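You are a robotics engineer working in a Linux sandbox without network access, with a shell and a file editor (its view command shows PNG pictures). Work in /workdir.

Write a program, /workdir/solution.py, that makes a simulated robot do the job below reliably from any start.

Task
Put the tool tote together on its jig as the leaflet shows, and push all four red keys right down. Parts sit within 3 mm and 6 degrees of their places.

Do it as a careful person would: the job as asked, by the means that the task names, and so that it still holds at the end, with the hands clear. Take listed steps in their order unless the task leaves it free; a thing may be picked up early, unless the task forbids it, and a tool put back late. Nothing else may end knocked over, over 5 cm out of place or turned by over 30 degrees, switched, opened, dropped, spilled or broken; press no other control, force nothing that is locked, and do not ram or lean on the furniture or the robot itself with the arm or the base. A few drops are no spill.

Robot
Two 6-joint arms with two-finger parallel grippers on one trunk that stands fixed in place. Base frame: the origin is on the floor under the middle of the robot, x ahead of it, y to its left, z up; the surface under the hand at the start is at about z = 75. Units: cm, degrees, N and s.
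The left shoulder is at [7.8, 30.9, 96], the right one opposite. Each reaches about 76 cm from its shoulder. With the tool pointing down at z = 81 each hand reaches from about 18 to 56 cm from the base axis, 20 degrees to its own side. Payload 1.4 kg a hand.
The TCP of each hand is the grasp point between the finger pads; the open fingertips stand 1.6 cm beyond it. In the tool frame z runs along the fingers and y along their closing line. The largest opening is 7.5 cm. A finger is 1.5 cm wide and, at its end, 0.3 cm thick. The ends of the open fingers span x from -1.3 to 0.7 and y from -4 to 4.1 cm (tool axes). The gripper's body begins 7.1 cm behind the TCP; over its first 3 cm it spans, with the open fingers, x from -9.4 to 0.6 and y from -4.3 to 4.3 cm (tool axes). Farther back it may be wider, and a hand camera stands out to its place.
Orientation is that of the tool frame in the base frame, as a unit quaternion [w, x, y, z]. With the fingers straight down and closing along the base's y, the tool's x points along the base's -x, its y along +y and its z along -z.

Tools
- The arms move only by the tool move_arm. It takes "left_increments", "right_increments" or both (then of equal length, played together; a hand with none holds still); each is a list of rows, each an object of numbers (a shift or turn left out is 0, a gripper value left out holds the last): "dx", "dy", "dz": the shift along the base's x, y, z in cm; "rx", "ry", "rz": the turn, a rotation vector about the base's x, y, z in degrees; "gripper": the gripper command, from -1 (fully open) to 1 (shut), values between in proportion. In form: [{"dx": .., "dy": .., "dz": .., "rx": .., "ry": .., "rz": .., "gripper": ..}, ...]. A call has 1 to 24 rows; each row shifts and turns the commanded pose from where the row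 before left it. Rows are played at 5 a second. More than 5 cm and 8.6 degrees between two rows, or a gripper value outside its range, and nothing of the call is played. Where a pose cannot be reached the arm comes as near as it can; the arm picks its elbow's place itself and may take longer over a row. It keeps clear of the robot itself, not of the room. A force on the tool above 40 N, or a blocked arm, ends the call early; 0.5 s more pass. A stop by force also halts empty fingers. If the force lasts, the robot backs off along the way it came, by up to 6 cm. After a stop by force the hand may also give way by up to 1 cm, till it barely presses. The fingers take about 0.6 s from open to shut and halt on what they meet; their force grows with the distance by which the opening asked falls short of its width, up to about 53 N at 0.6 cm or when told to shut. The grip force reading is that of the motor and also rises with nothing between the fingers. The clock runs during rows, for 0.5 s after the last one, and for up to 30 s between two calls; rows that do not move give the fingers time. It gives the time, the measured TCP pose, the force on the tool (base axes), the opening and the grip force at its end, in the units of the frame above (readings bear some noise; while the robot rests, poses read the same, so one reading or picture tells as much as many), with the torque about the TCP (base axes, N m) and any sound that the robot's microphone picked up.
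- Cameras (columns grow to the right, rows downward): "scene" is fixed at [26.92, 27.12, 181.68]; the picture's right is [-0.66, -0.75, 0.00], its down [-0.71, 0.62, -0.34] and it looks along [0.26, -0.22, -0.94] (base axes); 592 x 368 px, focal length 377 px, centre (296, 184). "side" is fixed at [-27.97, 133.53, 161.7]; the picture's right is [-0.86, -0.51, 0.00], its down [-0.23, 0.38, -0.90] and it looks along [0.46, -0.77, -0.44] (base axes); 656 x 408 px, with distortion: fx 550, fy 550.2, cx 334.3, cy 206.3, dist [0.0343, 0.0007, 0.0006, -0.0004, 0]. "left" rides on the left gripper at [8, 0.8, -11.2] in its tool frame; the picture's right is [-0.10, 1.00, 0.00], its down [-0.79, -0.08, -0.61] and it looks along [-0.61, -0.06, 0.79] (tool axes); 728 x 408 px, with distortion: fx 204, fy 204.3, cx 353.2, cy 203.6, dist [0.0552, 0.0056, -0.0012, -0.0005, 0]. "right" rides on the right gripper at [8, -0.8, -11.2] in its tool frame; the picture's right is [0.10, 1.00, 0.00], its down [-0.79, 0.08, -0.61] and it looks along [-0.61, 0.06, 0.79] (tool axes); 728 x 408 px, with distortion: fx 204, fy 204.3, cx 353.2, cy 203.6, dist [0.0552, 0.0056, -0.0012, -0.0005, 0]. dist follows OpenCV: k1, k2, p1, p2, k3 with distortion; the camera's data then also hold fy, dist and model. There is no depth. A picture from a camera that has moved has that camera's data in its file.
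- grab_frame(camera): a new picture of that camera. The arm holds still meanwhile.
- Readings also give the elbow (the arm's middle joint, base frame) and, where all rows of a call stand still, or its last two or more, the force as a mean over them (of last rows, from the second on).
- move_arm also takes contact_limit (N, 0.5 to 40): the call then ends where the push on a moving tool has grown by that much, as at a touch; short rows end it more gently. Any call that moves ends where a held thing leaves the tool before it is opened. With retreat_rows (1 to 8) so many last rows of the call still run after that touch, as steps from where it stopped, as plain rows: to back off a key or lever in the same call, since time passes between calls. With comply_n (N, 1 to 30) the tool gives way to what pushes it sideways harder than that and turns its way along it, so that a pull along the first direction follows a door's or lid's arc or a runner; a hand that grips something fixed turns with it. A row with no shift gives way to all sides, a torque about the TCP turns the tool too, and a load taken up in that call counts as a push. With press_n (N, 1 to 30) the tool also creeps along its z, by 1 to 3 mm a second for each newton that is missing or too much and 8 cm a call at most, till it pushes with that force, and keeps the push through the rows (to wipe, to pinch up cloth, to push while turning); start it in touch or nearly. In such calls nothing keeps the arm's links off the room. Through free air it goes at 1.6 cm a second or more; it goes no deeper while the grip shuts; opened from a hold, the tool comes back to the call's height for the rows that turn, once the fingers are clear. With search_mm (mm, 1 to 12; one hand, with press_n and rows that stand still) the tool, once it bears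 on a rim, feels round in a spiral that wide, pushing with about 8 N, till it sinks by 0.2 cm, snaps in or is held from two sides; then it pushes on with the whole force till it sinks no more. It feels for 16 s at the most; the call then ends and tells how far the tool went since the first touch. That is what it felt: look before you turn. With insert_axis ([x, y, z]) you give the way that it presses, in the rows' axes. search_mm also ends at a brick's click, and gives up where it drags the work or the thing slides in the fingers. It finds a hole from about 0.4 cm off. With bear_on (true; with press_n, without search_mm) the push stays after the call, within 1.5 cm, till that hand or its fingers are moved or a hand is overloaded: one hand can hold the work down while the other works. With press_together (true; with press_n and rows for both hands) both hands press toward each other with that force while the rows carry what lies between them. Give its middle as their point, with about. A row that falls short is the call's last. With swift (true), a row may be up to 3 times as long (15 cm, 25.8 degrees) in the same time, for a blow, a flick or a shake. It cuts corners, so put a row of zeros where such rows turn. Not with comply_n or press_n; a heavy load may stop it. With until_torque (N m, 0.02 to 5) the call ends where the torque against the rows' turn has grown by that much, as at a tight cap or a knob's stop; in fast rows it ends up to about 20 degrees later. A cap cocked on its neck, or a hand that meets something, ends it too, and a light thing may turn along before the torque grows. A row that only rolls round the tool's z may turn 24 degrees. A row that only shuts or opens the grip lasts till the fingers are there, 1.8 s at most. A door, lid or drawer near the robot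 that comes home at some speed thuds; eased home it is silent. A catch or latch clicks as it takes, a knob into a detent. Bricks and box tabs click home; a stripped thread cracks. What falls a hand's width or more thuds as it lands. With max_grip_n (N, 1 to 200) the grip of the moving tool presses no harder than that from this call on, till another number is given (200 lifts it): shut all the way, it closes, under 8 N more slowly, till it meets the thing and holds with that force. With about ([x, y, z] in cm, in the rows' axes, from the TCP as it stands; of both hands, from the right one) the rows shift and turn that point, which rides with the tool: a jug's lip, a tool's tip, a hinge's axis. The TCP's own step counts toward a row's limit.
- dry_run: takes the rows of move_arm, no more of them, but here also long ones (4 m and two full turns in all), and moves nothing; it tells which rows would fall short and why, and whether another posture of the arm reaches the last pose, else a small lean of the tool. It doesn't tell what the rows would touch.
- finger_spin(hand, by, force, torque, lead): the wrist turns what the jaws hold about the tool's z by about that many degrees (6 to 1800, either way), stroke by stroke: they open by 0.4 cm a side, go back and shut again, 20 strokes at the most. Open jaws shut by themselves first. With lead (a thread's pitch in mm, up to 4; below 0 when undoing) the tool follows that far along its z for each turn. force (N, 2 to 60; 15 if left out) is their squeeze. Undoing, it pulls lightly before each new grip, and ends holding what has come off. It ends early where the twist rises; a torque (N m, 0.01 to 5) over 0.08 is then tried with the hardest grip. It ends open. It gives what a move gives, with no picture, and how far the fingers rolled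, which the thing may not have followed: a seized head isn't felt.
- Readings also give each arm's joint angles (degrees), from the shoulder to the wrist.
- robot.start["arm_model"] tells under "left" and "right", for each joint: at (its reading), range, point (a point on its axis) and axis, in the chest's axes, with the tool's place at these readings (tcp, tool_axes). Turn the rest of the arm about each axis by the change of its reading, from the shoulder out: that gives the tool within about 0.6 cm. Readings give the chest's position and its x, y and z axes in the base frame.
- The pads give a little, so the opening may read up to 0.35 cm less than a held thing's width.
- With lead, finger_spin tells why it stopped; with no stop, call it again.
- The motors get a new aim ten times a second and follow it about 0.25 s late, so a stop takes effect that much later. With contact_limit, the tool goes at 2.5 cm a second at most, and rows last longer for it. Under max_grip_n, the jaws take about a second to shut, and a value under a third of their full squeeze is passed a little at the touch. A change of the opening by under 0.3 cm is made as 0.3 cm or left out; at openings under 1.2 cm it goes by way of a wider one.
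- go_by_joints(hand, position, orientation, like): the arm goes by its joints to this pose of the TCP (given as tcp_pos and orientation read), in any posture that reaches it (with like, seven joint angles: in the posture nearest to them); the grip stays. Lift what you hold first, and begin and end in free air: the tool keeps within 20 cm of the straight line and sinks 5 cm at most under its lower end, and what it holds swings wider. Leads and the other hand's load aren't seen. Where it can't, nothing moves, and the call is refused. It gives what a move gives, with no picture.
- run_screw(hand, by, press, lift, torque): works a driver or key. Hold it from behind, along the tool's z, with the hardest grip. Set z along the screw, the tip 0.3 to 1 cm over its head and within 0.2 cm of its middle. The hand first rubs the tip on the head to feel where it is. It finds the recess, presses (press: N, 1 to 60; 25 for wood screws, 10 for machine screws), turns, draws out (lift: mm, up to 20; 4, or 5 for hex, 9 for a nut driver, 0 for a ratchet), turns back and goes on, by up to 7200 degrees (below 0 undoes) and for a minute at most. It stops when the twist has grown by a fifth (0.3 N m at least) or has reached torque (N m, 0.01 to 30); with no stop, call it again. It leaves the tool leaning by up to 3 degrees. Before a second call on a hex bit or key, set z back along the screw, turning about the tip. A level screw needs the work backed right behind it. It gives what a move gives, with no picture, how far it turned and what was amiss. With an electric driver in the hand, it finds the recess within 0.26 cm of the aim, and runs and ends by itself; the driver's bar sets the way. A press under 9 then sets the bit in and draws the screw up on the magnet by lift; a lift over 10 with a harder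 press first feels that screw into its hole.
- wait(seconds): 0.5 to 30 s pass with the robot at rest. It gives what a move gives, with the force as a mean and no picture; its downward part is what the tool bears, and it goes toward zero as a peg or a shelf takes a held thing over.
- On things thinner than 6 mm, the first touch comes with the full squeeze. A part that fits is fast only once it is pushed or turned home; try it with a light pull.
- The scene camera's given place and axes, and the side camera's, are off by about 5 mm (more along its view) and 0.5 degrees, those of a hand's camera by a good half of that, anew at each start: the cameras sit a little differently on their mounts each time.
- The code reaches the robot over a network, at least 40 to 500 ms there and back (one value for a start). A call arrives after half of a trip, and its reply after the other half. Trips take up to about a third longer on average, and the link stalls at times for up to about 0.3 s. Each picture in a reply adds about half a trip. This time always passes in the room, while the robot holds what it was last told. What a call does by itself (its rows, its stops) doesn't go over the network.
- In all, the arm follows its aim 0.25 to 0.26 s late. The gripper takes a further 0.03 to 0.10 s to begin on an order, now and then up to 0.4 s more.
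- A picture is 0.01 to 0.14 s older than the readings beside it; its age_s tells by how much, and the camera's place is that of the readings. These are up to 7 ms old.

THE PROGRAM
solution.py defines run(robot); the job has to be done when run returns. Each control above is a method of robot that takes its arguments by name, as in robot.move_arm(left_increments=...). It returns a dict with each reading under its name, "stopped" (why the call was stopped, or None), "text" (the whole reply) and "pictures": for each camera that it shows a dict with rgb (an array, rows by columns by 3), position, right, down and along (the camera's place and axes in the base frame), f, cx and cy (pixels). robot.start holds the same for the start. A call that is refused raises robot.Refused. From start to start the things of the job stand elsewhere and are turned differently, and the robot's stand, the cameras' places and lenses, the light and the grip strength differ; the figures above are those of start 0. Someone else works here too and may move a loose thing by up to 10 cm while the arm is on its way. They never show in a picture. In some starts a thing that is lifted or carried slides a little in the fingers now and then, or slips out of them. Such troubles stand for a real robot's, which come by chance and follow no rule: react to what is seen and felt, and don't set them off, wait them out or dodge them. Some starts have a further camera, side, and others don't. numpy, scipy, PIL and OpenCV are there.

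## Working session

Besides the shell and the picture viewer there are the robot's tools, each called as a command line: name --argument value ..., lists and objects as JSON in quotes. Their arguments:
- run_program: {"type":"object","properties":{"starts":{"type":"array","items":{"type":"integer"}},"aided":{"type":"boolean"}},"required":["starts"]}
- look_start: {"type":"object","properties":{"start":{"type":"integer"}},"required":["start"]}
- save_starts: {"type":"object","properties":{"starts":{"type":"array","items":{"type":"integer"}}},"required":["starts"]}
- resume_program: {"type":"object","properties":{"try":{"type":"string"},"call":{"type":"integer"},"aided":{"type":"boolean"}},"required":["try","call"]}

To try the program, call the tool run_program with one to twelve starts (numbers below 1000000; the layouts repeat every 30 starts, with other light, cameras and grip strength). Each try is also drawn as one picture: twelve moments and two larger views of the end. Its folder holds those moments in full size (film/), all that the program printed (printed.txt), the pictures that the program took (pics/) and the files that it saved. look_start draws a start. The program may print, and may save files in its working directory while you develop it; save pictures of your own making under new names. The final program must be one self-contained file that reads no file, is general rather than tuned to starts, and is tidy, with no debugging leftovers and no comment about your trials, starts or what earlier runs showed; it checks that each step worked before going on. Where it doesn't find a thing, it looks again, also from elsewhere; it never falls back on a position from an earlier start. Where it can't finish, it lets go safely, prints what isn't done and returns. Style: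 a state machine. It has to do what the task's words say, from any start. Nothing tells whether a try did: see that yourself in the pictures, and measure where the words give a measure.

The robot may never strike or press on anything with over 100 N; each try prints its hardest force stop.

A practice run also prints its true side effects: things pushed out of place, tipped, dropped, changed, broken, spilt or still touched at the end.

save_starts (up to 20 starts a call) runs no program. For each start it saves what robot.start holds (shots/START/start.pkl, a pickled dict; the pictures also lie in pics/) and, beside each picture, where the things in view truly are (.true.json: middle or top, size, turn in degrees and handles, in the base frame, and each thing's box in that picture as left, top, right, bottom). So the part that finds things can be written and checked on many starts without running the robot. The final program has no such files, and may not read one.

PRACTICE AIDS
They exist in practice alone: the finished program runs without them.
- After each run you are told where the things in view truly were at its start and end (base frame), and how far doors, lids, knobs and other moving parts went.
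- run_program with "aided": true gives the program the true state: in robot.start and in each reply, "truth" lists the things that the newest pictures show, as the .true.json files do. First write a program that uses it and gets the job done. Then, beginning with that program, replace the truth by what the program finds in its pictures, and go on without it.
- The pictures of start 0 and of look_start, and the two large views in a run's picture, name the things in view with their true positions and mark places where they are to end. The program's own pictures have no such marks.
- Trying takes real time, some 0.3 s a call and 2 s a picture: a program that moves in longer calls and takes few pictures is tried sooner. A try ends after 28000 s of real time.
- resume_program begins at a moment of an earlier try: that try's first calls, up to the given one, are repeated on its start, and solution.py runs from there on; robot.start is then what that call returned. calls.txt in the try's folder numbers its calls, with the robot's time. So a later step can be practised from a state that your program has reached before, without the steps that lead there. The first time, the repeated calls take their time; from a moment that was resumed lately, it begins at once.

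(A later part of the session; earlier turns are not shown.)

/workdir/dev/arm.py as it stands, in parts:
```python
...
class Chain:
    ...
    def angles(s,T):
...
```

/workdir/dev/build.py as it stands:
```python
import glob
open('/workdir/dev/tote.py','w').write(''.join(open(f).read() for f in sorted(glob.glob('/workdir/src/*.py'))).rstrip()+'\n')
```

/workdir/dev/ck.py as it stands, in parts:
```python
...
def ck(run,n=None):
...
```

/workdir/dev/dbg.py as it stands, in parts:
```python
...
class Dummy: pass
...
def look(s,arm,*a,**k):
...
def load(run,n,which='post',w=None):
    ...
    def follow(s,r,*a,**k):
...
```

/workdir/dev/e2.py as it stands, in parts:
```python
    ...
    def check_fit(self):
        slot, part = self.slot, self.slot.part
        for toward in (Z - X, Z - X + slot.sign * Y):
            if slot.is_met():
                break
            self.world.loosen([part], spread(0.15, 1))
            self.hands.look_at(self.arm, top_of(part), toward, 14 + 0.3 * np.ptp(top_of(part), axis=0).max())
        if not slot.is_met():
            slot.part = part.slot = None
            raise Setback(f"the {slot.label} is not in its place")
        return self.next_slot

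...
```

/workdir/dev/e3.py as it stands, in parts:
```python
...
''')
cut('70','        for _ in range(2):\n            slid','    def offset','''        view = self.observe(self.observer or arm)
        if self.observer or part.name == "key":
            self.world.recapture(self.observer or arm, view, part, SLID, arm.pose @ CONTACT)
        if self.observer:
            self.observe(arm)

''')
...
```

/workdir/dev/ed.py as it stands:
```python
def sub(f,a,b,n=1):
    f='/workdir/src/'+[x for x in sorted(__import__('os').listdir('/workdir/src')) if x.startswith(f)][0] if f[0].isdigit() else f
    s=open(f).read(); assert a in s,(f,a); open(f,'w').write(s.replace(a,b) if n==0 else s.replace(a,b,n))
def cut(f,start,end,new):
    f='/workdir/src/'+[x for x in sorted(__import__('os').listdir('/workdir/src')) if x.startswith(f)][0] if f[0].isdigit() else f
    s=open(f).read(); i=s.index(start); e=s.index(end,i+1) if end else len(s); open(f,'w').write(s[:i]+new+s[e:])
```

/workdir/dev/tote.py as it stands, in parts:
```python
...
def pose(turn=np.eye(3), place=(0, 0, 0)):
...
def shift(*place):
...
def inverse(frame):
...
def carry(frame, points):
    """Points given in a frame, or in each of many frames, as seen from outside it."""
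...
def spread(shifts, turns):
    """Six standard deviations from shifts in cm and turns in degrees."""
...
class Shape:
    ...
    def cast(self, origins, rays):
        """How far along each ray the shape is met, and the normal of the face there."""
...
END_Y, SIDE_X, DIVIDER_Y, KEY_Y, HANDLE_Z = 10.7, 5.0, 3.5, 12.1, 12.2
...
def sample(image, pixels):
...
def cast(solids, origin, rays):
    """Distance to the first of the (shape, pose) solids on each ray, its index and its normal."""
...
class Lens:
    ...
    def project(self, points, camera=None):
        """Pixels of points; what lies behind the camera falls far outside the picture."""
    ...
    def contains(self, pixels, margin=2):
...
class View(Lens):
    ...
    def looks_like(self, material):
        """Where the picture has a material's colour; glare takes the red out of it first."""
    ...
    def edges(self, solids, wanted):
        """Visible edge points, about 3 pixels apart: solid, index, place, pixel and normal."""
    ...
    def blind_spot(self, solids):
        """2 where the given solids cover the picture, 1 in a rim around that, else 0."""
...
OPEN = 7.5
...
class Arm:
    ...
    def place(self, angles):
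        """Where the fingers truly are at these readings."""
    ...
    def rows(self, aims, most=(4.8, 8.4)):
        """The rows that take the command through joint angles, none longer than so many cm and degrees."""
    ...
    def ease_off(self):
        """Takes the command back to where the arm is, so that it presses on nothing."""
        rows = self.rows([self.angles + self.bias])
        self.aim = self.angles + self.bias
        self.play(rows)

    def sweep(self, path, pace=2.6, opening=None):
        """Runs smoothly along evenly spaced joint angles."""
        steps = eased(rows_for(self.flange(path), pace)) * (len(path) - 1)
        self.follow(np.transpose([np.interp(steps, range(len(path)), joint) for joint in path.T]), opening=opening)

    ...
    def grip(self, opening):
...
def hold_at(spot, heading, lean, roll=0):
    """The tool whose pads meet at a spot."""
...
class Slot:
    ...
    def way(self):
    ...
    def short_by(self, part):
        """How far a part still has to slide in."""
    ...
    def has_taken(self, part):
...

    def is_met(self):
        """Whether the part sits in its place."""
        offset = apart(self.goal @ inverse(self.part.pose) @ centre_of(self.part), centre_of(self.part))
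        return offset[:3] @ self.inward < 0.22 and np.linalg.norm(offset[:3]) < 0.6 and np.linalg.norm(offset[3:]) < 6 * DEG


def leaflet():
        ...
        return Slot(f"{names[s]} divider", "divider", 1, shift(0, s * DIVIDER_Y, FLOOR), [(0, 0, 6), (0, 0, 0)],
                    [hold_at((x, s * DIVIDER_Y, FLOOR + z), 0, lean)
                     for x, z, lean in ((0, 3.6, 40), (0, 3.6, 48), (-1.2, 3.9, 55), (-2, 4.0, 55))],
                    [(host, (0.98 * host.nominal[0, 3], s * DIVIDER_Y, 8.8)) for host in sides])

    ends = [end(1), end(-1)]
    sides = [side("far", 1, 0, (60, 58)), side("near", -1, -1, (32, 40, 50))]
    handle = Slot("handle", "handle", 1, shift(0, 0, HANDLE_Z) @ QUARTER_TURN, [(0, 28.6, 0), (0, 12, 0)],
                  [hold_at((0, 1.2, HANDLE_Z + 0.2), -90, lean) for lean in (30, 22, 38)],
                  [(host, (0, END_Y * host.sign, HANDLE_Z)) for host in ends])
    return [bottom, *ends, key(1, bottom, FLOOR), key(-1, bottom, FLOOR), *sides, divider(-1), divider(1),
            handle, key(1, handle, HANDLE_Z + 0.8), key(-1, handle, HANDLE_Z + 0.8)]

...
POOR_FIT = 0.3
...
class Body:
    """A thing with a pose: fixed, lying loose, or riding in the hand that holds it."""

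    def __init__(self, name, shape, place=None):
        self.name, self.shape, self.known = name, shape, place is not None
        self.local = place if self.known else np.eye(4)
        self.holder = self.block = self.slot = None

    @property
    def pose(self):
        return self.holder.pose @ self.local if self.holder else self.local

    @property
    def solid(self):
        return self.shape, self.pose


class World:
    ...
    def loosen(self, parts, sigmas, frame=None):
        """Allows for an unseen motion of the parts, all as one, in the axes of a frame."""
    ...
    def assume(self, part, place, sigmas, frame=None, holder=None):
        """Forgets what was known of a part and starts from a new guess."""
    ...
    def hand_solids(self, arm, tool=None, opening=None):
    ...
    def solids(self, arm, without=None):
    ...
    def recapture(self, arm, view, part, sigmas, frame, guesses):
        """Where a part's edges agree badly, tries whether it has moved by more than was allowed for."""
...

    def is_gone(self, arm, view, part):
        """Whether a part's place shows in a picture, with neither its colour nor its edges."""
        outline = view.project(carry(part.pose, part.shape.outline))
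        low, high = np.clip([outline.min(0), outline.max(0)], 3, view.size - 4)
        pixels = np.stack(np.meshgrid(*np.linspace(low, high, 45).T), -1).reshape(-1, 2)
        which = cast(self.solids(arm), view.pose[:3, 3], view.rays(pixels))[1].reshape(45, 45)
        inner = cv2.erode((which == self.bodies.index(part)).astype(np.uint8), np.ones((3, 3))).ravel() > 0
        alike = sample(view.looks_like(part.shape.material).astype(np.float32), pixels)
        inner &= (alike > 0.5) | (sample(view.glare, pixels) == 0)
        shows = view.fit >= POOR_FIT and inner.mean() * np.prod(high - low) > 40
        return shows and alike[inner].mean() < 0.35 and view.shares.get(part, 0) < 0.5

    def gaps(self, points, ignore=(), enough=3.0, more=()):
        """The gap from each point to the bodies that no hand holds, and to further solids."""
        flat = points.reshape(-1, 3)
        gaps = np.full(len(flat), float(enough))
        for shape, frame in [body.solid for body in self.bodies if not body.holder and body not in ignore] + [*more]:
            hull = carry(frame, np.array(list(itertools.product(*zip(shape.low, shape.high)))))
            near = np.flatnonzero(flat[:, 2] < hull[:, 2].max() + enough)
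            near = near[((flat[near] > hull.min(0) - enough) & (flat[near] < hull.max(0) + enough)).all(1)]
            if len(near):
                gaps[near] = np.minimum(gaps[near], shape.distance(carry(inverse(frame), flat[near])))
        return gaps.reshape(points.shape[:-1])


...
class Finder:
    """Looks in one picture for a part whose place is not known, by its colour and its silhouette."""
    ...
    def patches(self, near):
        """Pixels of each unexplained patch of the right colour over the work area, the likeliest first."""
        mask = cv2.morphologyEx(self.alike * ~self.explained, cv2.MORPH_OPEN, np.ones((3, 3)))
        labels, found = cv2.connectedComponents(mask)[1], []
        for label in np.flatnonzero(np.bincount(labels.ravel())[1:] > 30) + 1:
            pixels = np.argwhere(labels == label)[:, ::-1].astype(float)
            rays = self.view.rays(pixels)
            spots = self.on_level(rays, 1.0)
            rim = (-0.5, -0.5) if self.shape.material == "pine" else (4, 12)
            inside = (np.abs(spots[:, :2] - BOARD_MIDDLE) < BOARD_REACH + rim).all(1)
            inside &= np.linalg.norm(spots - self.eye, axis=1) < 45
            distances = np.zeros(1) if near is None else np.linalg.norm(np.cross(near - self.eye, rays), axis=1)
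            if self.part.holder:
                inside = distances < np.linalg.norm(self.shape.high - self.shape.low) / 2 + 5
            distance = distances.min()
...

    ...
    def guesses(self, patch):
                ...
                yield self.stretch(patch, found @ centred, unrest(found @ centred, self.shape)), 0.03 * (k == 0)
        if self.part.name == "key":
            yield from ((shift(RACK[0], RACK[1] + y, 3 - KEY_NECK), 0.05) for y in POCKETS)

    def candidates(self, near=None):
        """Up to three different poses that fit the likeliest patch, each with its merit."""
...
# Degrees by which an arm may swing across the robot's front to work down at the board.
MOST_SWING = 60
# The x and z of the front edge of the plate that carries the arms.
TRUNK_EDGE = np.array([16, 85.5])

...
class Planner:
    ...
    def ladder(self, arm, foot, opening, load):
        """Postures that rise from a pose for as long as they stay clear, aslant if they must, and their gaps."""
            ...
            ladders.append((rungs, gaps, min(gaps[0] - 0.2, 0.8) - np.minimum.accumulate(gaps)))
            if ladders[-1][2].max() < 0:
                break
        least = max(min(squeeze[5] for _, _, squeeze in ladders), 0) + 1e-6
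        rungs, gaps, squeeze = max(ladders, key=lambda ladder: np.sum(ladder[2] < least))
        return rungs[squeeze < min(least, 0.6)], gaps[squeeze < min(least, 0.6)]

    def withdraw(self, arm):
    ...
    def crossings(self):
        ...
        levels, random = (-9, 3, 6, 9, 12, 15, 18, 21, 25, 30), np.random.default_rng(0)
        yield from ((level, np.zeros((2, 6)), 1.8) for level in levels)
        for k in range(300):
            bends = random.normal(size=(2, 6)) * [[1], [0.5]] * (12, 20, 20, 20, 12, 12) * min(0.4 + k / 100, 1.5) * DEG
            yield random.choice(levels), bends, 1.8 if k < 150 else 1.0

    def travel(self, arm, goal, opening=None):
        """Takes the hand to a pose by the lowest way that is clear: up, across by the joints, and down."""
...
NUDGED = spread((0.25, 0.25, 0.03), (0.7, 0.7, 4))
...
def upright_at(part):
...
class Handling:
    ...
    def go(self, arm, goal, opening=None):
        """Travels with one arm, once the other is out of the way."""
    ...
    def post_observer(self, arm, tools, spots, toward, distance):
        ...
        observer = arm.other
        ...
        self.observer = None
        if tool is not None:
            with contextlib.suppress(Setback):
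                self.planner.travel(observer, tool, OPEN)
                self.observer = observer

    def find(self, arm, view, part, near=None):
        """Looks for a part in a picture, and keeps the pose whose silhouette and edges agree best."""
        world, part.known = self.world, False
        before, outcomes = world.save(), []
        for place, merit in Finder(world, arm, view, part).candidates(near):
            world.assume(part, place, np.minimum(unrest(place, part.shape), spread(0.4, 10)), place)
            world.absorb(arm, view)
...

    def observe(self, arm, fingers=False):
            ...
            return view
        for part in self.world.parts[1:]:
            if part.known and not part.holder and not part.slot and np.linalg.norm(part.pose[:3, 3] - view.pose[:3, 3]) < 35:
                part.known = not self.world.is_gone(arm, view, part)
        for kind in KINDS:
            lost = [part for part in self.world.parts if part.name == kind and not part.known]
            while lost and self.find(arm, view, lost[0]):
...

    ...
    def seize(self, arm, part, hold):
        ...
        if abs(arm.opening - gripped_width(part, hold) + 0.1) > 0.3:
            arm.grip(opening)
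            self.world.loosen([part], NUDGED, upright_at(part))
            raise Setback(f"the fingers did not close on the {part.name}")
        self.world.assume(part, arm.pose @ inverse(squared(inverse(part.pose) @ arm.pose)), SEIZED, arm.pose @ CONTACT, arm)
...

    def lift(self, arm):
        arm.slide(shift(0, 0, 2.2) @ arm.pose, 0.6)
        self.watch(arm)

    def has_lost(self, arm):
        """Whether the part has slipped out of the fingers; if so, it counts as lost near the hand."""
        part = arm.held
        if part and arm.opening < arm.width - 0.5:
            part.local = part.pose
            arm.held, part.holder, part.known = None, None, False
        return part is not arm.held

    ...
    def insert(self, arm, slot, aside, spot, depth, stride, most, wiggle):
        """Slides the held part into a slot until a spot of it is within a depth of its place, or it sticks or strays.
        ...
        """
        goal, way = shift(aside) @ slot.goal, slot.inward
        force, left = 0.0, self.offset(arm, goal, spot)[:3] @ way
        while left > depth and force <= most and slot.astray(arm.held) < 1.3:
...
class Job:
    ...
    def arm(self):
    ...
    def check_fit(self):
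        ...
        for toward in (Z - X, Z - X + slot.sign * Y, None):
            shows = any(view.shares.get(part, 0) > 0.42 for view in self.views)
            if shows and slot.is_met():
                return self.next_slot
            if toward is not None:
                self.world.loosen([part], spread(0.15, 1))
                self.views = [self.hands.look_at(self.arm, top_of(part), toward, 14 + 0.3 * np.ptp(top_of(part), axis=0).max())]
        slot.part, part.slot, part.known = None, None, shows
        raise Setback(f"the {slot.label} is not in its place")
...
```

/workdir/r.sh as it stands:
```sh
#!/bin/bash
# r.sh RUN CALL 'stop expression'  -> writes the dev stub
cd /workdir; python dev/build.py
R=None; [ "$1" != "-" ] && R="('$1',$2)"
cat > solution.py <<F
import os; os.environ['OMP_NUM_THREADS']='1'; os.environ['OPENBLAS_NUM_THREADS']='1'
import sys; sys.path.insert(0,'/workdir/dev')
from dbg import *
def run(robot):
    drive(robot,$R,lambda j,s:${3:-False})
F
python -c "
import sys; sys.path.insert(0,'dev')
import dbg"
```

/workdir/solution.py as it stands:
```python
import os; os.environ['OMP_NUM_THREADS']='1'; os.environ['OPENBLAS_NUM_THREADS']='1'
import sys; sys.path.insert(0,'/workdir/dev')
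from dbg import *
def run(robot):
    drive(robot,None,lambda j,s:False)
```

View /workdir/v/a.png

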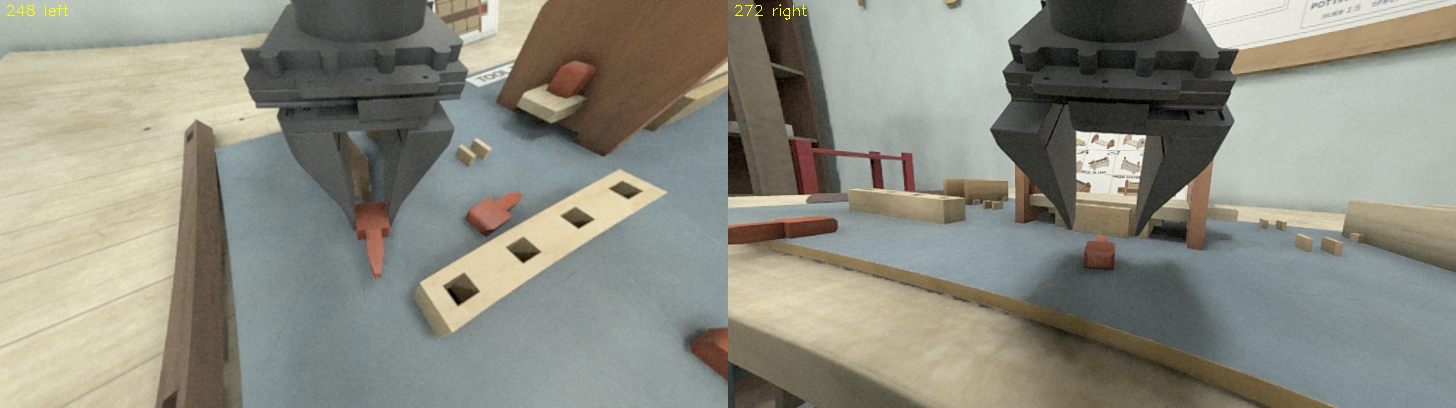

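```bash
cd /workdir && python - <<'E'
import sys; sys.path.insert(0,'dev')
from ed import *
# gone only if a fair share of the place is in plain view
cut('50','    def is_gone','    def gaps','''    def is_gone(self, arm, view, part):
        """Whether much of a part's place shows in a picture, with neither its colour nor its edges."""
        outline = view.project(carry(part.pose, part.shape.outline))
        low, high = np.clip([outline.min(0), outline.max(0)], 3, view.size - 4)
        pixels = np.stack(np.meshgrid(*np.linspace(low, high, 45).T), -1).reshape(-1, 2)
        rays = view.rays(pixels)
        reach = cast([part.solid], view.pose[:3, 3], rays)[0]
        whole = cv2.erode(np.isfinite(reach).reshape(45, 45).astype(np.uint8), np.ones((3, 3))).ravel() > 0
        alike = sample(view.looks_like(part.shape.material).astype(np.float32), pixels)
        hidden = cv2.dilate(view.blind_spot(self.hand_solids(arm)), np.ones((7, 7))) + view.glare
        inner = whole & (reach < cast(self.solids(arm, part), view.pose[:3, 3], rays)[0])
        inner &= (alike > 0.5) | (sample(hidden, pixels) == 0)
        shows = inner.mean() * np.prod(high - low) > 40 and inner.sum() * view.contains(outline).mean() > 0.4 * whole.sum()
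        return shows and view.fit >= POOR_FIT and alike[inner].mean() < 0.3 and view.shares.get(part, 0) < 0.5

''')
sub('50','self.holder = self.block = self.slot = None','self.holder = self.block = self.slot = self.guide = None')
sub('50','''    """A thing with a pose: fixed, lying loose, or riding in the hand that holds it."""
''','''    """A thing with a pose: fixed, lying loose, or riding in the hand that holds it.

    Its guide is the slot that it was last pushed into, until it has been seen to sit there."""
''')
sub('55','if self.shape.material == "pine" else (4, 12)','if self.shape.material in ("pine", "beech") else (4, 12)')
sub('70','''        for place, merit in Finder(world, arm, view, part).candidates(near):
''','''        for place, merit in Finder(world, arm, view, part).candidates(near):
''')
sub('70','''        for part in self.world.parts[1:]:
            if part.known and not part.holder and not part.slot''','''        for part in self.world.parts[1:]:
            if part.known and not part.holder and part.guide and view.shares.get(part, 1) < 0.6:
                self.world.recapture(arm, view, part, spread(0.08 + 0.2 * np.abs(part.guide.inward), 2),
                                     upright_at(part), part.guide.seats(part))
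            if part.known and not part.holder and not part.slot''')
sub('45','''    def is_met(self):''','''    def seats(self, part):
        """Where else on its way in a part that was left there may have come to rest."""
        depths = np.unique(np.maximum(self.short_by(part) + np.array([-99, -1.2, -0.6, 0, 0.6]), 0))
        return shift(np.outer(-depths, self.inward)) @ self.goal

    def is_met(self):''')
sub('70','''            part.local = part.pose
            arm.held, part.holder, part.known = None, None, False
''','''            self.world.assume(part, part.pose, spread(0.2, 2))
            arm.held, part.known = None, part.guide is not None and part.guide.has_taken(part)
''')
sub('70','''        """Whether the part has slipped out of the fingers; if so, it counts as lost near the hand."""''',
'''        """Whether the part has slipped out of the fingers; unless a slot keeps it, it counts as lost near the hand."""''')
sub('70','''        goal, way = shift(aside) @ slot.goal, slot.inward
''','''        goal, way, arm.held.guide = shift(aside) @ slot.goal, slot.inward, slot
''')
sub('70','''    def lift(self, arm):
''','''    def lift(self, arm):
        arm.held.guide = None
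''')
sub('70','''        part = arm.held
        self.go(arm, shift(0, 0, 1.5)''','''        part, arm.held.guide = arm.held, None
        self.go(arm, shift(0, 0, 1.5)''')
sub('70','''        world, part.known = self.world, False
''','''        world, part.known, part.guide = self.world, False, None
''')
sub('70','''            arm.grip(opening)
            self.world.loosen([part], NUDGED, upright_at(part))
''','''            part.known = arm.opening > 0.3
            arm.grip(opening)
            self.world.loosen([part], NUDGED, upright_at(part))
''')
sub('80','''            shows = any(view.shares.get(part, 0) > 0.42 for view in self.views)
            if shows and slot.is_met():
                return self.next_slot
''','''            if slot.is_met() and any(view.shares.get(part, 0) > 0.42 - 0.03 * slot.setbacks for view in self.views):
                part.guide = None
                return self.next_slot
''')
sub('80','slot.part, part.slot, part.known = None, None, shows','slot.part = part.slot = None')
# ladder
sub('60','''            if ladders[-1][2].max() < 0:
                break''','''            if ladders[-1][2].max() < 0 and gaps.max() > CROSSING_GAP:
                break''')
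sub('60','''        rungs, gaps, squeeze = max(ladders, key=lambda ladder: np.sum(ladder[2] < least))
        return rungs[squeeze < min(least, 0.6)], gaps[squeeze < min(least, 0.6)]
''','''        ladders = [(rungs[squeeze < min(least, 0.6)], gaps[squeeze < min(least, 0.6)]) for rungs, gaps, squeeze in ladders]
        return max(ladders, key=lambda ladder: (ladder[1].max() > CROSSING_GAP, len(ladder[1])))
''')
sub('60','np.zeros((2, 6)), 1.8) for level','np.zeros((2, 6)), CROSSING_GAP) for level')
sub('60','bends, 1.8 if k < 150 else 1.0','bends, CROSSING_GAP if k < 150 else 1.0')
sub('60','''MOST_SWING = 60
''','''MOST_SWING = 60
CROSSING_GAP = 1.8
''')
sub('45','hold_at((0, 1.2, HANDLE_Z + 0.2)','hold_at((0, 2.4, HANDLE_Z + 0.2)')
cut('40','        rows = self.rows([self.angles + self.bias])','\n    def sweep','''        self.follow(self.angles[None], touching=True)
''')
sub('70','''        if tool is not None:
            with contextlib.suppress(Setback):
                self.planner.travel(observer, tool, OPEN)
                self.observer = observer
''','''        for _ in range(2):
            if tool is not None and self.observer is None:
                with contextlib.suppress(Setback):
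                    self.planner.travel(observer, tool, OPEN)
                    self.observer = observer
''')
E
python dev/build.py; grep -n "def traces" -A45 dev/dbg.py | grep -n "ease\|recapture\|follow" | cut -c1-200
```

```text
20:95-    def follow(s,r,*a,**k):
22:97-    trace(Arm,'follow',follow)
23:98-    trace(World,'recapture',lambda s,r,arm,v,p,*a:log(' recapture',arm.name,p.name,r,'%.2f'%v.shares.get(p,-1),len(a[2])))
```

```bash
cd /workdir && python dev/build.py && cat > dev/gone.py <<'E'
"""gone.py RUN:first-last ... replays the looks and prints the parts that are judged gone"""
import sys,glob; sys.path.insert(0,'/workdir/dev')
from dbg import *
for a in sys.argv[1:]:
    run,r=a.split(':'); lo,hi=map(int,r.split('-')); run='/workdir/runs/'+run; out=[]
    for f in sorted(glob.glob(run+'/L/[01]*.pkl')):
        n=int(f[-8:-4])
        if not lo<=n<=hi: continue
        w,arm,v,d=load(run,n,'pre')
        for p in w.parts:
            if not hasattr(p,'guide'): p.guide=None
        v=w.look(arm)
        out+=[(n,p.name,tuple(p.pose[:2,3].round(1).tolist())) for p in w.parts[1:] if p.known and not p.holder and not p.slot and np.linalg.norm(p.pose[:3,3]-v.pose[:3,3])<35 and w.is_gone(arm,v,p)]
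    print(a,out)
E
grep -n "no longer where" runs/0[34]*/log.txt | cut -c1-120; OMP_NUM_THREADS=1 python dev/gone.py 044_start17:235-272 043_start28:220-232 044_start25:30-38 044_start25:220-229 043_start28:298-299; python - <<'E'
import sys; sys.path.insert(0,'/workdir/dev')
from ck import *
j=ck('044_start14',550); arm=j.arm
class R:
    def dry_run(s,**k): return dict(text='')
arm.robot=R(); arm.sweep=lambda leg,*a: print('leg',len(leg),arm.place(leg[-1])[:3,3].round(1))
j.planner.travel(arm,j.slot.way[0]@inverse(arm.held.local))
E
```

```text
runs/030_start10/log.txt:760:[664] ## handle, fetch: a handle is no longer where it was
runs/030_start21/log.txt:207:[207] ## right key of the bottom, fetch: a key is no longer where it was
runs/035_start10/log.txt:159:[149] ## left key of the bottom, fetch: a key is no longer where it was
runs/035_start19/log.txt:520:[547] ## far side, fetch: a side is no longer where it was
runs/035_start21/log.txt:367:[377] ## far side, fetch: a side is no longer where it was
runs/035_start28/log.txt:161:[146] ## left key of the bottom, fetch: a key is no longer where it was
runs/035_start28/log.txt:172:[158] ## left key of the bottom, fetch: a key is no longer where it was
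runs/035_start28/log.txt:201:[200] ## left key of the bottom, fetch: a key is no longer where it was
runs/035_start28/log.txt:212:[208] ## left key of the bottom, fetch: a key is no longer where it was
runs/035_start28/log.txt:225:[219] ## left key of the bottom, fetch: a key is no longer where it was
runs/035_start28/log.txt:236:[229] ## left key of the bottom, fetch: a key is no longer where it was
runs/035_start28/log.txt:248:[237] ## left key of the bottom, fetch: a key is no longer where it was
runs/035_start28/log.txt:263:[256] ## left key of the bottom, fetch: a key is no longer where it was
runs/035_start28/log.txt:280:[277] ## left key of the bottom, fetch: a key is no longer where it was
runs/035_start28/log.txt:291:[289] ## left key of the bottom, fetch: a key is no longer where it was
runs/035_start28/log.txt:306:[306] ## left key of the bottom, fetch: a key is no longer where it was
runs/035_start6/log.txt:588:[557] ## handle, fetch: a handle is no longer where it was
runs/037_start19/log.txt:150:[161] ## left end, relay: a end is no longer where it was
runs/037_start19/log.txt:172:[176] ## left end, fetch: a end is no longer where it was
runs/037_start19/log.txt:192:[193] ## left end, fetch: a end is no longer where it was
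runs/043_start11/log.txt:553:[513] ## handle, fetch: the handle is no longer where it was
runs/043_start28/log.txt:336:[299] ## right key of the bottom, fetch: the key is no longer where it was
runs/044_start14/log.txt:855:[868] ## handle, fetch: the handle is no longer where it was
runs/044_start14/log.txt:984:[1069] ## handle, fetch: the handle is no longer where it was
runs/044_start17/log.txt:536:[507] ## left divider, fetch: the divider is no longer where it was
runs/044_start25/log.txt:30:[32] ## left end, fetch: the key is no longer where it was
044_start17:235-272 []
043_start28:220-232 [(226, 'key', (-4.1, 24.2))]
044_start25:30-38 [(32, 'key', (-2.5, 17.8))]
044_start25:220-229 []
043_start28:298-299 [(299, 'key', (-13.0, -2.9))]
leg 10 [-1.5 44.2 11.1]
leg 40 [-0.  30.2 13.3]
```

```bash
cd /workdir && ./r.sh - -
```

```text
(no output)
```

run_program --starts '[14]' --aided true

```text
start 14: the program ran to its end; ended at 1380 s after 924 calls; force stops 0; side effects: none; picture: runs/045_start14/film.png
truly, at the start (base frame, cm): tote end middle [56.5, -29.2, 83.4], turned -90.0 degrees; tote handle middle [53.7, 37.1, 76.9], turned 0.0 degrees; tote end middle [56.5, 15.2, 83.4], turned 90.0 degrees; tenon key middle [34.9, 24.9, 76.8], turned -159.0 degrees; tote side middle [51.5, -37.0, 78.6], turned 0.0 degrees; tenon key middle [37.2, 20.4, 76.8], turned 108.0 degrees; tote side middle [51.5, -43.0, 78.6], turned 180.0 degrees; tenon key middle [46.0, 17.6, 76.8], turned 146.0 degrees; tote divider middle [56.5, 22.0, 78.5], turned 0.0 degrees; tenon key middle [36.3, 11.3, 76.8], turned -142.0 degrees; tote divider middle [56.5, 27.5, 78.5], turned 0.0 degrees; tote bottom middle [51.5, -7.0, 78.7], turned -90.0 degrees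; tool tote jig board middle [49.0, -7.0, 77.2], turned -90.0 degrees
truly, at the end (base frame, cm): tote end middle [51.5, -17.8, 83.4], turned -90.0 degrees; tote handle middle [51.5, -7.1, 88.3], turned -90.0 degrees; tote end middle [51.4, 3.7, 83.4], turned 90.0 degrees; tenon key middle [51.5, 5.1, 88.9], turned -90.0 degrees; tote side middle [46.4, -7.0, 82.4], turned 90.0 degrees; tenon key middle [51.5, -19.2, 88.9], turned 90.0 degrees; tote side middle [56.4, -7.0, 82.4], turned -90.0 degrees; tenon key middle [51.4, 5.2, 79.7], turned -90.0 degrees; tote divider middle [51.4, -10.5, 82.3], turned 0.0 degrees; tenon key middle [51.5, -19.3, 79.7], turned 90.0 degrees; tote divider middle [51.4, -3.5, 82.3], turned 0.0 degrees
far side, fetch: the right arm was stopped: stopped in row 4 (right hand): the held thing left the tool; the commanded pose is now
far side, carry_over: the right arm was stopped: stopped in row 6 (right hand): the held thing left the tool; the commanded pose i
near side, fetch: the right arm was stopped: stopped in row 4 (right hand): the held thing left the tool; the commanded pose is no
right divider, fit_divider: the divider does not go in
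The tote is together, with all four keys down.
```

```bash
cd /workdir && sed -n '/== fetch far side/,/== fit_side far/p;/== fetch near side/,/== fit_side near/p' runs/045_start14/log.txt | grep -v " dry " | cut -c1-200 | head -110
```

```text
[305] == fetch far side t=471
[309]  travel r (-2.26 -35.99 7.51) miss (-0.06 -0.02 -0.07 | 0.3 0.1 -0.0) room 35
[310] look right fit 0.69 0.3s bottom:0.68 end:0.67 side:0.69 side:0.50 key:0.69
[310]  confirm side (-0.02 -36.03 -0.02) true(0.0 -36.0 2.5 y-180 t0) est-true(-0.02 -0.02 -0.02)
[311]  slide r  to (-0.82 -36.02 4.31) miss (-0.07 0.03 0.06 | 0.4 0.1 0.0) F [-2.  0.  1.]
[312] look right fit 0.71 0.2s end:0.63 side:0.65 side:0.79 key:0.37
[312]  confirm side (-0.03 -36.05 -0.02) true(0.0 -36.0 2.5 y-180 t0) est-true(-0.03 -0.04 -0.02)
[313]  grip r 0 -> 0.94
[313]  took right side merit 1.00 open 3.2 []
[314] !! stopped in row 4 (right hand): the held thing left the tool; the commanded pose is now the measured one ["right joints allow a turn about the tool's z of: [130.0, -100.0]", 'stopped in row 4 
[314] ## far side, fetch: the right arm was stopped: stopped in row 4 (right hand): the held thing left the tool; the commanded pose is now the measured one
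[314] == recover far side t=488
[316] look right fit 0.67 0.2s bottom:0.63 end:0.72 side:0.61 key:0.74
[316]  find side (-4.06 -36.11 0.01) [ 0. -0.  1.] yaw -180 true(-0.1 -36.0 2.5 y-180 t0) est-true(-3.96 -0.12 0.01)
[316] == next_slot far side t=490
[316] == fetch far side t=490
[320]  travel r (1.67 -29.93 9.46) miss (0.06 -0.04 -0.03 | 0.1 0.1 0.3) room 25
[321] look right fit 0.77 0.2s side:0.77
[321]  find side (-0.35 -35.69 0.51) [0.   1.   0.02] yaw 0 true(-0.1 -36.0 2.5 y-180 t0) est-true(-0.24 -2.19 -1.95)
[325]  travel r (-1.28 -35.49 7.00) miss (-0.23 -0.16 -0.12 | 0.2 0.4 -0.2) room 32
[326] look right fit 0.66 0.2s side:0.78
[326]  find side (-0.11 -36.08 0.00) [-0.    0.02  1.  ] yaw -180 true(-0.1 -36.0 2.5 y-180 t0) est-true(-0.01 -0.03 0.00)
[326] == fetch far side t=505
[330]  travel r (-2.34 -35.98 7.52) miss (-0.06 -0.28 0.00 | -0.1 0.2 -0.4) room 35
[331] look right fit 0.71 0.3s bottom:0.69 end:0.77 side:0.68 side:0.66 key:0.73
[331]  confirm side (-0.11 -36.09 -0.01) true(-0.1 -36.0 2.5 y-180 t0) est-true(-0.02 -0.05 -0.01)
[332]  slide r  to (-2.35 -36.01 7.51) miss (0.05 0.01 0.04 | -0.1 -0.3 -0.2) F [-1.  1.  0.]
[333]  slide r  to (-0.91 -36.02 4.32) miss (-0.13 0.10 -0.09 | 0.2 0.1 0.3) F [-2.  1.  0.]
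[334] look right fit 0.75 0.3s end:0.71 side:0.70 side:0.67 key:0.50
[334]  confirm side (-0.12 -36.06 -0.01) true(-0.1 -36.0 2.5 y-180 t0) est-true(-0.02 -0.03 -0.01)
[335]  slide r  to (-0.91 -36.02 4.32) miss (-0.05 -0.01 0.00 | 0.0 0.1 -0.1) F [-0.  0.  2.]
[336]  grip r 0 -> 0.94
[336]  took right side merit 1.00 open 3.2 []
[337]  slide r  to (-0.89 -35.95 6.47) miss (0.11 -0.03 0.21 | -0.0 -0.3 0.0) F [ 3. -1. -5.]
[338] look right fit 0.68 0.3s bottom:0.77 end:0.59 side:0.53 side:0.71 key:0.70
[338]  watch side at (-5.24 -36.02 -1.84 | -0.9 -0.7 -89.7) inhand (-0.02 0.02 -0.05 | 0.4 -0.1 -0.4) true(-0.2 -35.9 4.5 y-180 t1) est-true(-0.00 0.01 -0.04)
[338] == carry_over far side t=522
[340] !! stopped in row 6 (right hand): the held thing left the tool; the commanded pose is now the measured one ["right joints allow a turn about the tool's z of: [130.0, -100.0]", 'stopped in row 6 
[340] ## far side, carry_over: the right arm was stopped: stopped in row 6 (right hand): the held thing left the tool; the commanded pose is now the measured one
[340] == recover far side t=525
[342] look right fit 0.83 0.2s bottom:0.58 end:0.78 side:0.88 key:0.45
[342] == next_slot far side t=527
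[342] == search far side t=527
[344]  travel r (4.47 -36.10 12.55) miss (-0.02 0.10 -0.32 | 0.5 0.2 -0.3) room 18
[345] look right fit 0.66 0.2s side:0.82
[345]  find side (-0.30 -36.20 -0.01) [-0.    0.03  1.  ] yaw 180 true(-0.3 -36.0 2.5 y-180 t0) est-true(-0.01 -0.12 -0.01)
[345] == fetch far side t=535
[347]  travel r (-0.53 -33.19 10.94) miss (0.02 0.01 0.18 | 0.3 -0.4 0.3) room 20
[348] look right fit 0.79 0.2s side:0.94
[348]  find side (-0.31 -36.26 -0.09) [-0.01  0.04  1.  ] yaw -180 true(-0.3 -36.0 2.5 y-180 t0) est-true(-0.02 -0.16 -0.09)
[348] == fetch far side t=540
[351]  travel r (-2.57 -36.08 7.43) miss (0.02 0.01 -0.05 | -0.1 -0.0 0.2) room 34
[352] look right fit 0.71 0.3s bottom:0.82 end:0.70 side:0.73 side:0.52 key:0.77
[352]  confirm side (-0.32 -36.18 -0.07) true(-0.3 -36.0 2.5 y-180 t0) est-true(-0.02 -0.11 -0.07)
[353]  slide r  to (-2.56 -36.03 7.45) miss (0.03 0.02 0.06 | -0.1 -0.1 0.1) F [-4.  0.  2.]
[354]  slide r  to (-1.12 -36.06 4.26) miss (-0.08 0.06 -0.21 | 0.2 0.3 -0.2) F [-2. -0.  2.]
[355] look right fit 0.76 0.2s bottom:0.39 end:0.72 side:0.71 side:0.80 key:0.67
[355]  confirm side (-0.34 -36.13 -0.07) true(-0.3 -36.0 2.5 y-180 t0) est-true(-0.05 -0.10 -0.07)
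[356]  slide r  to (-1.14 -36.07 4.26) miss (-0.06 -0.04 -0.00 | -0.1 0.1 -0.3) F [-0.  1.  1.]
[357]  grip r 0 -> 0.94
[357]  took right side merit 1.00 open 3.2 []
[358]  slide r  to (-1.09 -36.10 6.42) miss (0.07 -0.02 0.20 | -0.3 -0.1 -0.0) F [ 0.  0. -2.]
[359] look right fit 0.68 0.3s bottom:0.68 end:0.62 side:0.46 side:0.78 key:0.78
[359]  watch side at (-5.42 -36.15 -1.81 | -0.2 -0.2 -89.7) inhand (-0.01 0.02 -0.06 | 0.3 0.0 -0.2) true(-0.4 -36.0 4.5 y-180 t0) est-true(0.01 -0.04 -0.01)
[359] == carry_over far side t=556
[363]  travel r (5.05 -0.65 17.29) miss (-0.07 0.08 -0.22 | -0.0 -0.2 0.3) room 18
[363] == fit_side far side t=566
[403] == fetch near side t=620
[406]  travel l (-27.57 56.60 26.93) miss (0.01 0.05 0.14 | -0.2 -0.4 0.4) room 6
[410]  travel r (-2.22 -29.99 8.02) miss (-0.11 0.07 -0.26 | -0.1 0.7 0.0) room 60
[411] look right fit 0.83 0.3s bottom:0.79 end:0.66 side:0.84 key:0.68
[411]  confirm side (-0.02 -30.07 -0.01) true(0.0 -30.0 2.5 y0 t0) est-true(-0.02 -0.05 -0.01)
[412]  slide r  to (-2.22 -30.01 8.02) miss (0.02 -0.03 -0.07 | 0.2 0.1 -0.2) F [-2.  2. -1.]
[413]  slide r  to (-1.42 -30.03 4.62) miss (0.20 -0.03 -0.05 | 0.2 -0.3 -0.2) F [-0. -0.  0.]
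[414] look right fit 0.76 0.3s bottom:0.85 end:0.71 side:0.66 key:0.73
[414]  confirm side (-0.02 -30.06 -0.01) true(0.0 -30.0 2.5 y0 t0) est-true(-0.03 -0.04 -0.01)
[415]  slide r  to (-1.43 -30.01 4.61) miss (-0.16 0.06 -0.08 | -0.1 0.1 -0.1) F [-6.  1.  2.]
[416]  slide r  to (-1.43 -30.01 4.61) miss (0.01 -0.10 0.15 | -0.1 -0.0 -0.1) F [-1. -1.  2.]
[417]  slide r  to (-1.43 -30.01 4.61) miss (0.14 -0.01 0.13 | -0.2 -0.3 -0.1) F [ 0.  0. -1.]
[418]  grip r 0 -> 0.94
[418]  took right side merit 1.00 open 3.2 []
[419] !! stopped in row 4 (right hand): the held thing left the tool; the commanded pose is now the measured one ["right joints allow a turn about the tool's z of: [130.0, -110.0]", 'stopped in row 4 
[419] ## near side, fetch: the right arm was stopped: stopped in row 4 (right hand): the held thing left the tool; the commanded pose is now the measured one
[419] == recover near side t=648
[421] look right fit 0.81 0.3s bottom:0.92 end:0.67 key:0.66
[421]  find side (-5.56 -30.09 0.01) [ 0. -0.  1.] yaw 0 true(0.1 -30.0 2.5 y0 t0) est-true(-5.66 -0.09 0.01)
[421] == next_slot near side t=650
[421] == fetch near side t=650
[423]  travel r (0.14 -23.88 9.45) miss (-0.09 -0.17 -0.31 | 0.2 0.1 0.1) room 27
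[424] look right fit 0.77 0.2s bottom:0.96 end:0.98 key:0.40
[424]  find side (0.04 -30.06 0.00) [ 0.01 -0.01  1.  ] yaw 0 true(0.1 -30.0 2.5 y0 t0) est-true(-0.08 -0.03 0.00)
[424] == fetch near side t=656
[428]  travel r (-2.21 -30.00 8.02) miss (0.13 -0.04 0.01 | 0.0 0.4 -0.2) room 59
[429] look right fit 0.83 0.3s bottom:0.83 end:0.73 side:0.74 key:0.71
[429]  confirm side (0.04 -30.06 -0.01) true(0.1 -30.0 2.5 y0 t0) est-true(-0.09 -0.06 -0.01)
[430]  slide r  to (-1.41 -30.06 4.60) miss (-0.05 0.06 -0.12 | 0.1 0.2 -0.0) F [-2.  0.  0.]
[431] look right fit 0.77 0.3s bottom:0.86 end:0.72 side:0.70 key:0.77
[431]  confirm side (0.05 -30.06 -0.01) true(0.1 -30.0 2.5 y0 t0) est-true(-0.07 -0.06 -0.01)
[432]  grip r 0 -> 0.94
[432]  took right side merit 1.00 open 3.2 []
[433]  slide r  to (-1.26 -30.12 6.97) miss (0.03 0.02 0.16 | -0.3 -0.5 0.3) F [ 6.  0. -3.]
[434] look right fit 0.78 0.3s bottom:0.82 end:0.79 side:0.45 key:0.75
[434]  watch side at (5.07 -30.06 -1.78 | 0.3 0.4 -90.9) inhand (0.19 -0.00 0.08 | -0.1 0.4 0.1) true(0.1 -30.1 4.5 y0 t1) est-true(-0.08 0.00 0.02)
[434] == carry_over near side t=669
[438]  travel r (-5.05 -1.31 17.79) miss (-0.13 0.09 0.08 | 0.0 0.0 0.2) room 25
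[438] == fit_side near side t=679
```

```bash
cd /workdir && python - <<'E'
import sys; sys.path.insert(0,'dev')
from ed import *
sub('50','''        self.local = place if self.known else np.eye(4)
''','''        self.local = self.last_rest = place if self.known else np.eye(4)
''')
sub('70','''        arm.held.guide = None
''','''        arm.held.last_rest, arm.held.guide = arm.held.pose, None
''')
sub('55','''        if self.part.name == "key":
            yield from''','''        yield self.part.last_rest, 0.1
        if self.part.name == "key":
            yield from''')
E
for r in 045_start14:right 044_start25:left; do sed -n "/== fit_divider ${r#*:}/,/== release ${r#*:} div/p" runs/${r%:*}/log.txt | grep -v "look \|slide . *to\| dry \|travel\|recapture" | cut -c1-175 | head -26; echo; done
```

```text
[498] == fit_divider right divider t=763
[501]  observer (-16.68 -14.36 29.66)
[503]  watch divider at (0.13 0.09 6.46 | 0.3 0.3 0.0) inhand (-0.11 0.01 0.00 | -0.3 -0.2 0.2) true(0.1 -3.5 12.6 y-1 t0) est-true(0.03 0.05 0.06)
[510]  watch divider at (0.10 -0.08 5.77 | -0.3 -0.1 -0.2) inhand (-0.14 0.02 0.01 | -0.4 -0.1 0.1) true(0.0 -3.6 11.9 y-1 t0) est-true(0.08 0.02 0.07)
[515]  watch divider at (-0.00 -0.01 5.32 | -0.0 0.2 -0.5) inhand (-0.16 0.02 0.00 | -0.4 0.1 0.0) true(0.0 -3.6 11.4 y-1 t0) est-true(-0.00 0.10 0.12)
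[516]  stroke f [-0. -0. -0.]  to (0.00 0.00 4.72 |  at (0.14 -0.03 5.09 | -0.2 -0.4 0.0) F [-1.  2. -1.]
[517]  stroke f [-0. -0. -1.] W to (0.00 0.00 4.49 |  at (0.11 -0.00 4.97 | -0.3 -0.2 0.0) F [-4.  6.  1.]
[518]  stroke f [-0. -0. -2.] W to (0.00 0.00 4.37 |  at (0.04 -0.05 4.95 | -0.2 -0.3 -0.2) F [-0. -1.  2.]
[519]  stroke f [-0. -0. -3.] W to (0.00 0.00 4.35 |  at (0.03 -0.05 4.91 | -0.3 -0.3 -0.1) F [ 1. -3.  4.]
[521]  watch divider at (0.18 0.07 4.94 | -0.5 -0.3 0.1) inhand (-0.12 0.01 0.06 | -0.3 0.2 -0.1) true(0.1 -3.5 11.1 y0 t1) est-true(0.06 0.10 0.04)
[522]  stroke f [-0. -0. -0.]  to (0.00 0.00 4.34 |  at (0.18 0.03 5.09 | -0.1 -0.6 0.2) F [1. 1. 2.]
[523]  stroke f [-0. -0. -1.] W to (0.00 0.00 4.49 |  at (0.15 -0.01 5.05 | -0.2 -0.4 0.1) F [ 0. -1.  1.]
[524]  stroke f [-0. -0. -2.] W to (0.00 0.00 4.45 |  at (0.14 -0.02 5.00 | -0.4 -0.5 0.2) F [ 1. -1.  2.]
[525]  stroke f [-0. -0. -3.] W to (0.00 0.00 4.40 |  at (0.19 0.05 4.88 | -0.0 -0.5 0.2) F [-7.  8.  1.]
[527]  watch divider at (0.20 0.03 4.93 | -0.1 -0.5 0.2) inhand (-0.12 0.01 0.08 | -0.3 0.3 -0.2) true(0.1 -3.5 11.1 y0 t1) est-true(0.08 0.05 0.03)
[527] ## right divider, fit_divider: the divider does not go in
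[527] == recover right divider t=801
[530]  watch divider at (0.30 0.03 4.97 | -0.4 -0.9 -0.0) inhand (-0.16 0.01 0.08 | -0.2 0.3 -0.2) true(0.2 -3.5 11.1 y0 t1) est-true(0.05 0.07 0.07)
[530] == fit_divider right divider t=803
[533]  observer (-16.74 -14.28 29.47)
[535]  watch divider at (0.31 0.02 5.01 | -0.5 -0.9 0.0) inhand (-0.18 0.01 0.07 | -0.2 0.2 -0.2) true(0.2 -3.5 11.1 y0 t1) est-true(0.06 0.07 0.11)
[541]  watch divider at (-0.02 0.01 5.26 | -0.1 0.3 -0.1) inhand (-0.23 0.01 0.03 | -0.1 0.4 -0.3) true(-0.1 -3.5 11.3 y0 t0) est-true(0.07 0.04 0.16)
[542]  stroke f [-0. -0. -0.]  to (0.00 0.00 4.66 |  at (0.01 -0.05 4.82 | -0.1 0.1 0.2) F [ 1. -1.  1.]
[543]  stroke f [-0. -0. -0.]  to (0.00 0.00 4.22 |  at (-0.01 -0.04 4.37 | 0.2 -0.2 0.2) F [ 2. -1. -0.]
[544]  stroke f [-0. -0. -0.]  to (0.00 0.00 4.05 |  at (-0.03 0.00 4.16 | 0.1 -0.2 0.0) F [ 1. -2.  0.]
[546]  watch divider at (-0.07 -0.05 4.24 | -0.1 0.2 0.1) inhand (-0.26 0.01 -0.01 | -0.1 0.7 -0.3) true(-0.1 -3.6 10.2 y0 t1) est-true(0.02 0.08 0.24)

[498] == fit_divider left divider t=764
[501]  observer (-16.72 -7.54 29.91)
[503]  watch divider at (0.06 -0.02 6.22 | 0.0 -0.6 -0.1) inhand (0.19 -0.00 -0.02 | 0.2 -0.1 -0.3) true(0.0 3.4 12.5 y-1 t1) est-true(-0.03 0.04 -0.08)
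[507]  watch divider at (0.05 0.07 5.41 | 0.1 -0.4 0.5) inhand (0.18 0.00 -0.03 | 0.0 -0.4 -0.4) true(0.0 3.5 11.7 y-1 t1) est-true(-0.04 0.03 -0.09)
[512]  watch divider at (0.09 0.13 5.50 | -0.0 -0.3 0.5) inhand (0.18 0.00 -0.02 | -0.0 -0.6 -0.4) true(0.0 3.5 11.8 y-1 t1) est-true(0.01 0.09 -0.10)
[519]  watch divider at (-0.05 0.10 5.20 | 0.2 0.0 -0.1) inhand (0.17 0.00 -0.02 | -0.1 -0.8 -0.4) true(-0.1 3.5 11.5 y-1 t1) est-true(-0.02 0.05 -0.10)
[520]  stroke f [-0. -0. -0.]  to (0.00 0.00 4.60 |  at (0.00 -0.02 4.89 | -0.1 -0.2 0.2) F [0. 0. 0.]
[521]  stroke f [-0. -0. -0.]  to (0.00 0.00 4.29 |  at (-0.00 0.02 4.69 | -0.1 -0.1 0.1) F [ 1. -0.  0.]
[522]  stroke f [-0. -0. -1.] W to (0.00 0.00 4.09 |  at (-0.03 0.07 3.87 | 0.3 0.5 0.1) F [ 1. -1.  0.]
[524]  watch divider at (0.02 0.04 3.88 | 0.2 0.5 0.2) inhand (0.15 0.00 -0.01 | -0.1 -0.7 -0.4) true(-0.1 3.5 10.1 y-1 t2) est-true(0.07 -0.00 -0.02)
[525]  stroke f [-0. -0. -0.]  to (0.00 0.00 3.28 |  at (0.04 0.04 3.42 | 0.0 0.2 0.1) F [-2.  1. -1.]
[526]  stroke f [-0. -0. -0.]  to (0.00 0.00 2.82 |  at (0.06 0.06 3.08 | -0.1 0.1 0.1) F [ 3. -3.  1.]
[527]  stroke f [-0. -0. -0.]  to (0.00 0.00 2.48 |  at (0.05 0.00 2.82 | 0.1 -0.1 -0.2) F [-0.  0.  1.]
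[528]  stroke f [-0. -0. -0.]  to (0.00 0.00 2.22 |  at (0.06 -0.05 2.46 | -0.0 0.1 0.1) F [-1.  0.  0.]
[529]  stroke f [-0. -0. -0.]  to (0.00 0.00 1.86 |  at (0.06 -0.03 2.16 | -0.0 0.1 0.1) F [ 3. -3.  1.]
[530]  stroke f [-0. -0. -0.]  to (0.00 0.00 1.56 |  at (0.08 -0.01 1.82 | -0.0 0.1 0.1) F [ 1.  0. -0.]
[531]  stroke f [-0. -0. -0.]  to (0.00 0.00 1.22 |  at (0.09 -0.06 1.37 | 0.0 0.1 0.2) F [0. 0. 0.]
[532]  stroke f [-0. -0. -0.]  to (0.00 0.00 0.77 |  at (0.12 0.00 1.02 | 0.3 -0.1 -0.2) F [0. 1. 0.]
[533]  stroke f [-0. -0. -0.]  to (0.00 0.00 0.42 |  at (0.07 -0.05 0.67 | -0.1 -0.1 -0.1) F [-0.  1.  1.]
[534]  stroke f [-0. -0. -0.]  to (0.00 0.00 0.07 |  at (0.03 -0.05 0.23 | 0.2 0.1 -0.1) F [-1.  1. -0.]
[535]  stroke f [-0. -0. -0.]  to (0.00 0.00 -0.05 | at (0.03 -0.05 0.06 | -0.0 -0.1 0.0) F [ 1. -1.  0.]
[537]  watch divider at (-0.03 0.01 0.32 | -0.1 -2.2 -0.1) inhand (0.11 0.02 -0.34 | 0.2 -2.9 -0.4) true(-0.1 3.4 6.3 y-1 t1) est-true(-0.08 0.07 0.22)
[538]  stroke f [-0. -0. -0.]  to (0.00 0.00 -0.05 | at (0.06 0.03 0.42 | 0.2 -0.4 0.2) F [-4.  1.  0.]
[539]  stroke f [-0. -0. -1.] W to (0.00 0.00 -0.05 | at (0.03 0.04 0.40 | 0.4 -0.5 0.2) F [ 4. -4.  2.]
[540]  stroke f [-0. -0. -2.] W to (0.00 0.00 -0.05 | at (-0.02 0.03 0.34 | 0.2 -0.4 0.1) F [-0. -0.  2.]
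[541]  stroke f [-0. -0. -3.] W to (0.00 0.00 -0.05 | at (-0.01 0.04 0.32 | 0.2 -0.1 0.2) F [0. 0. 4.]
```

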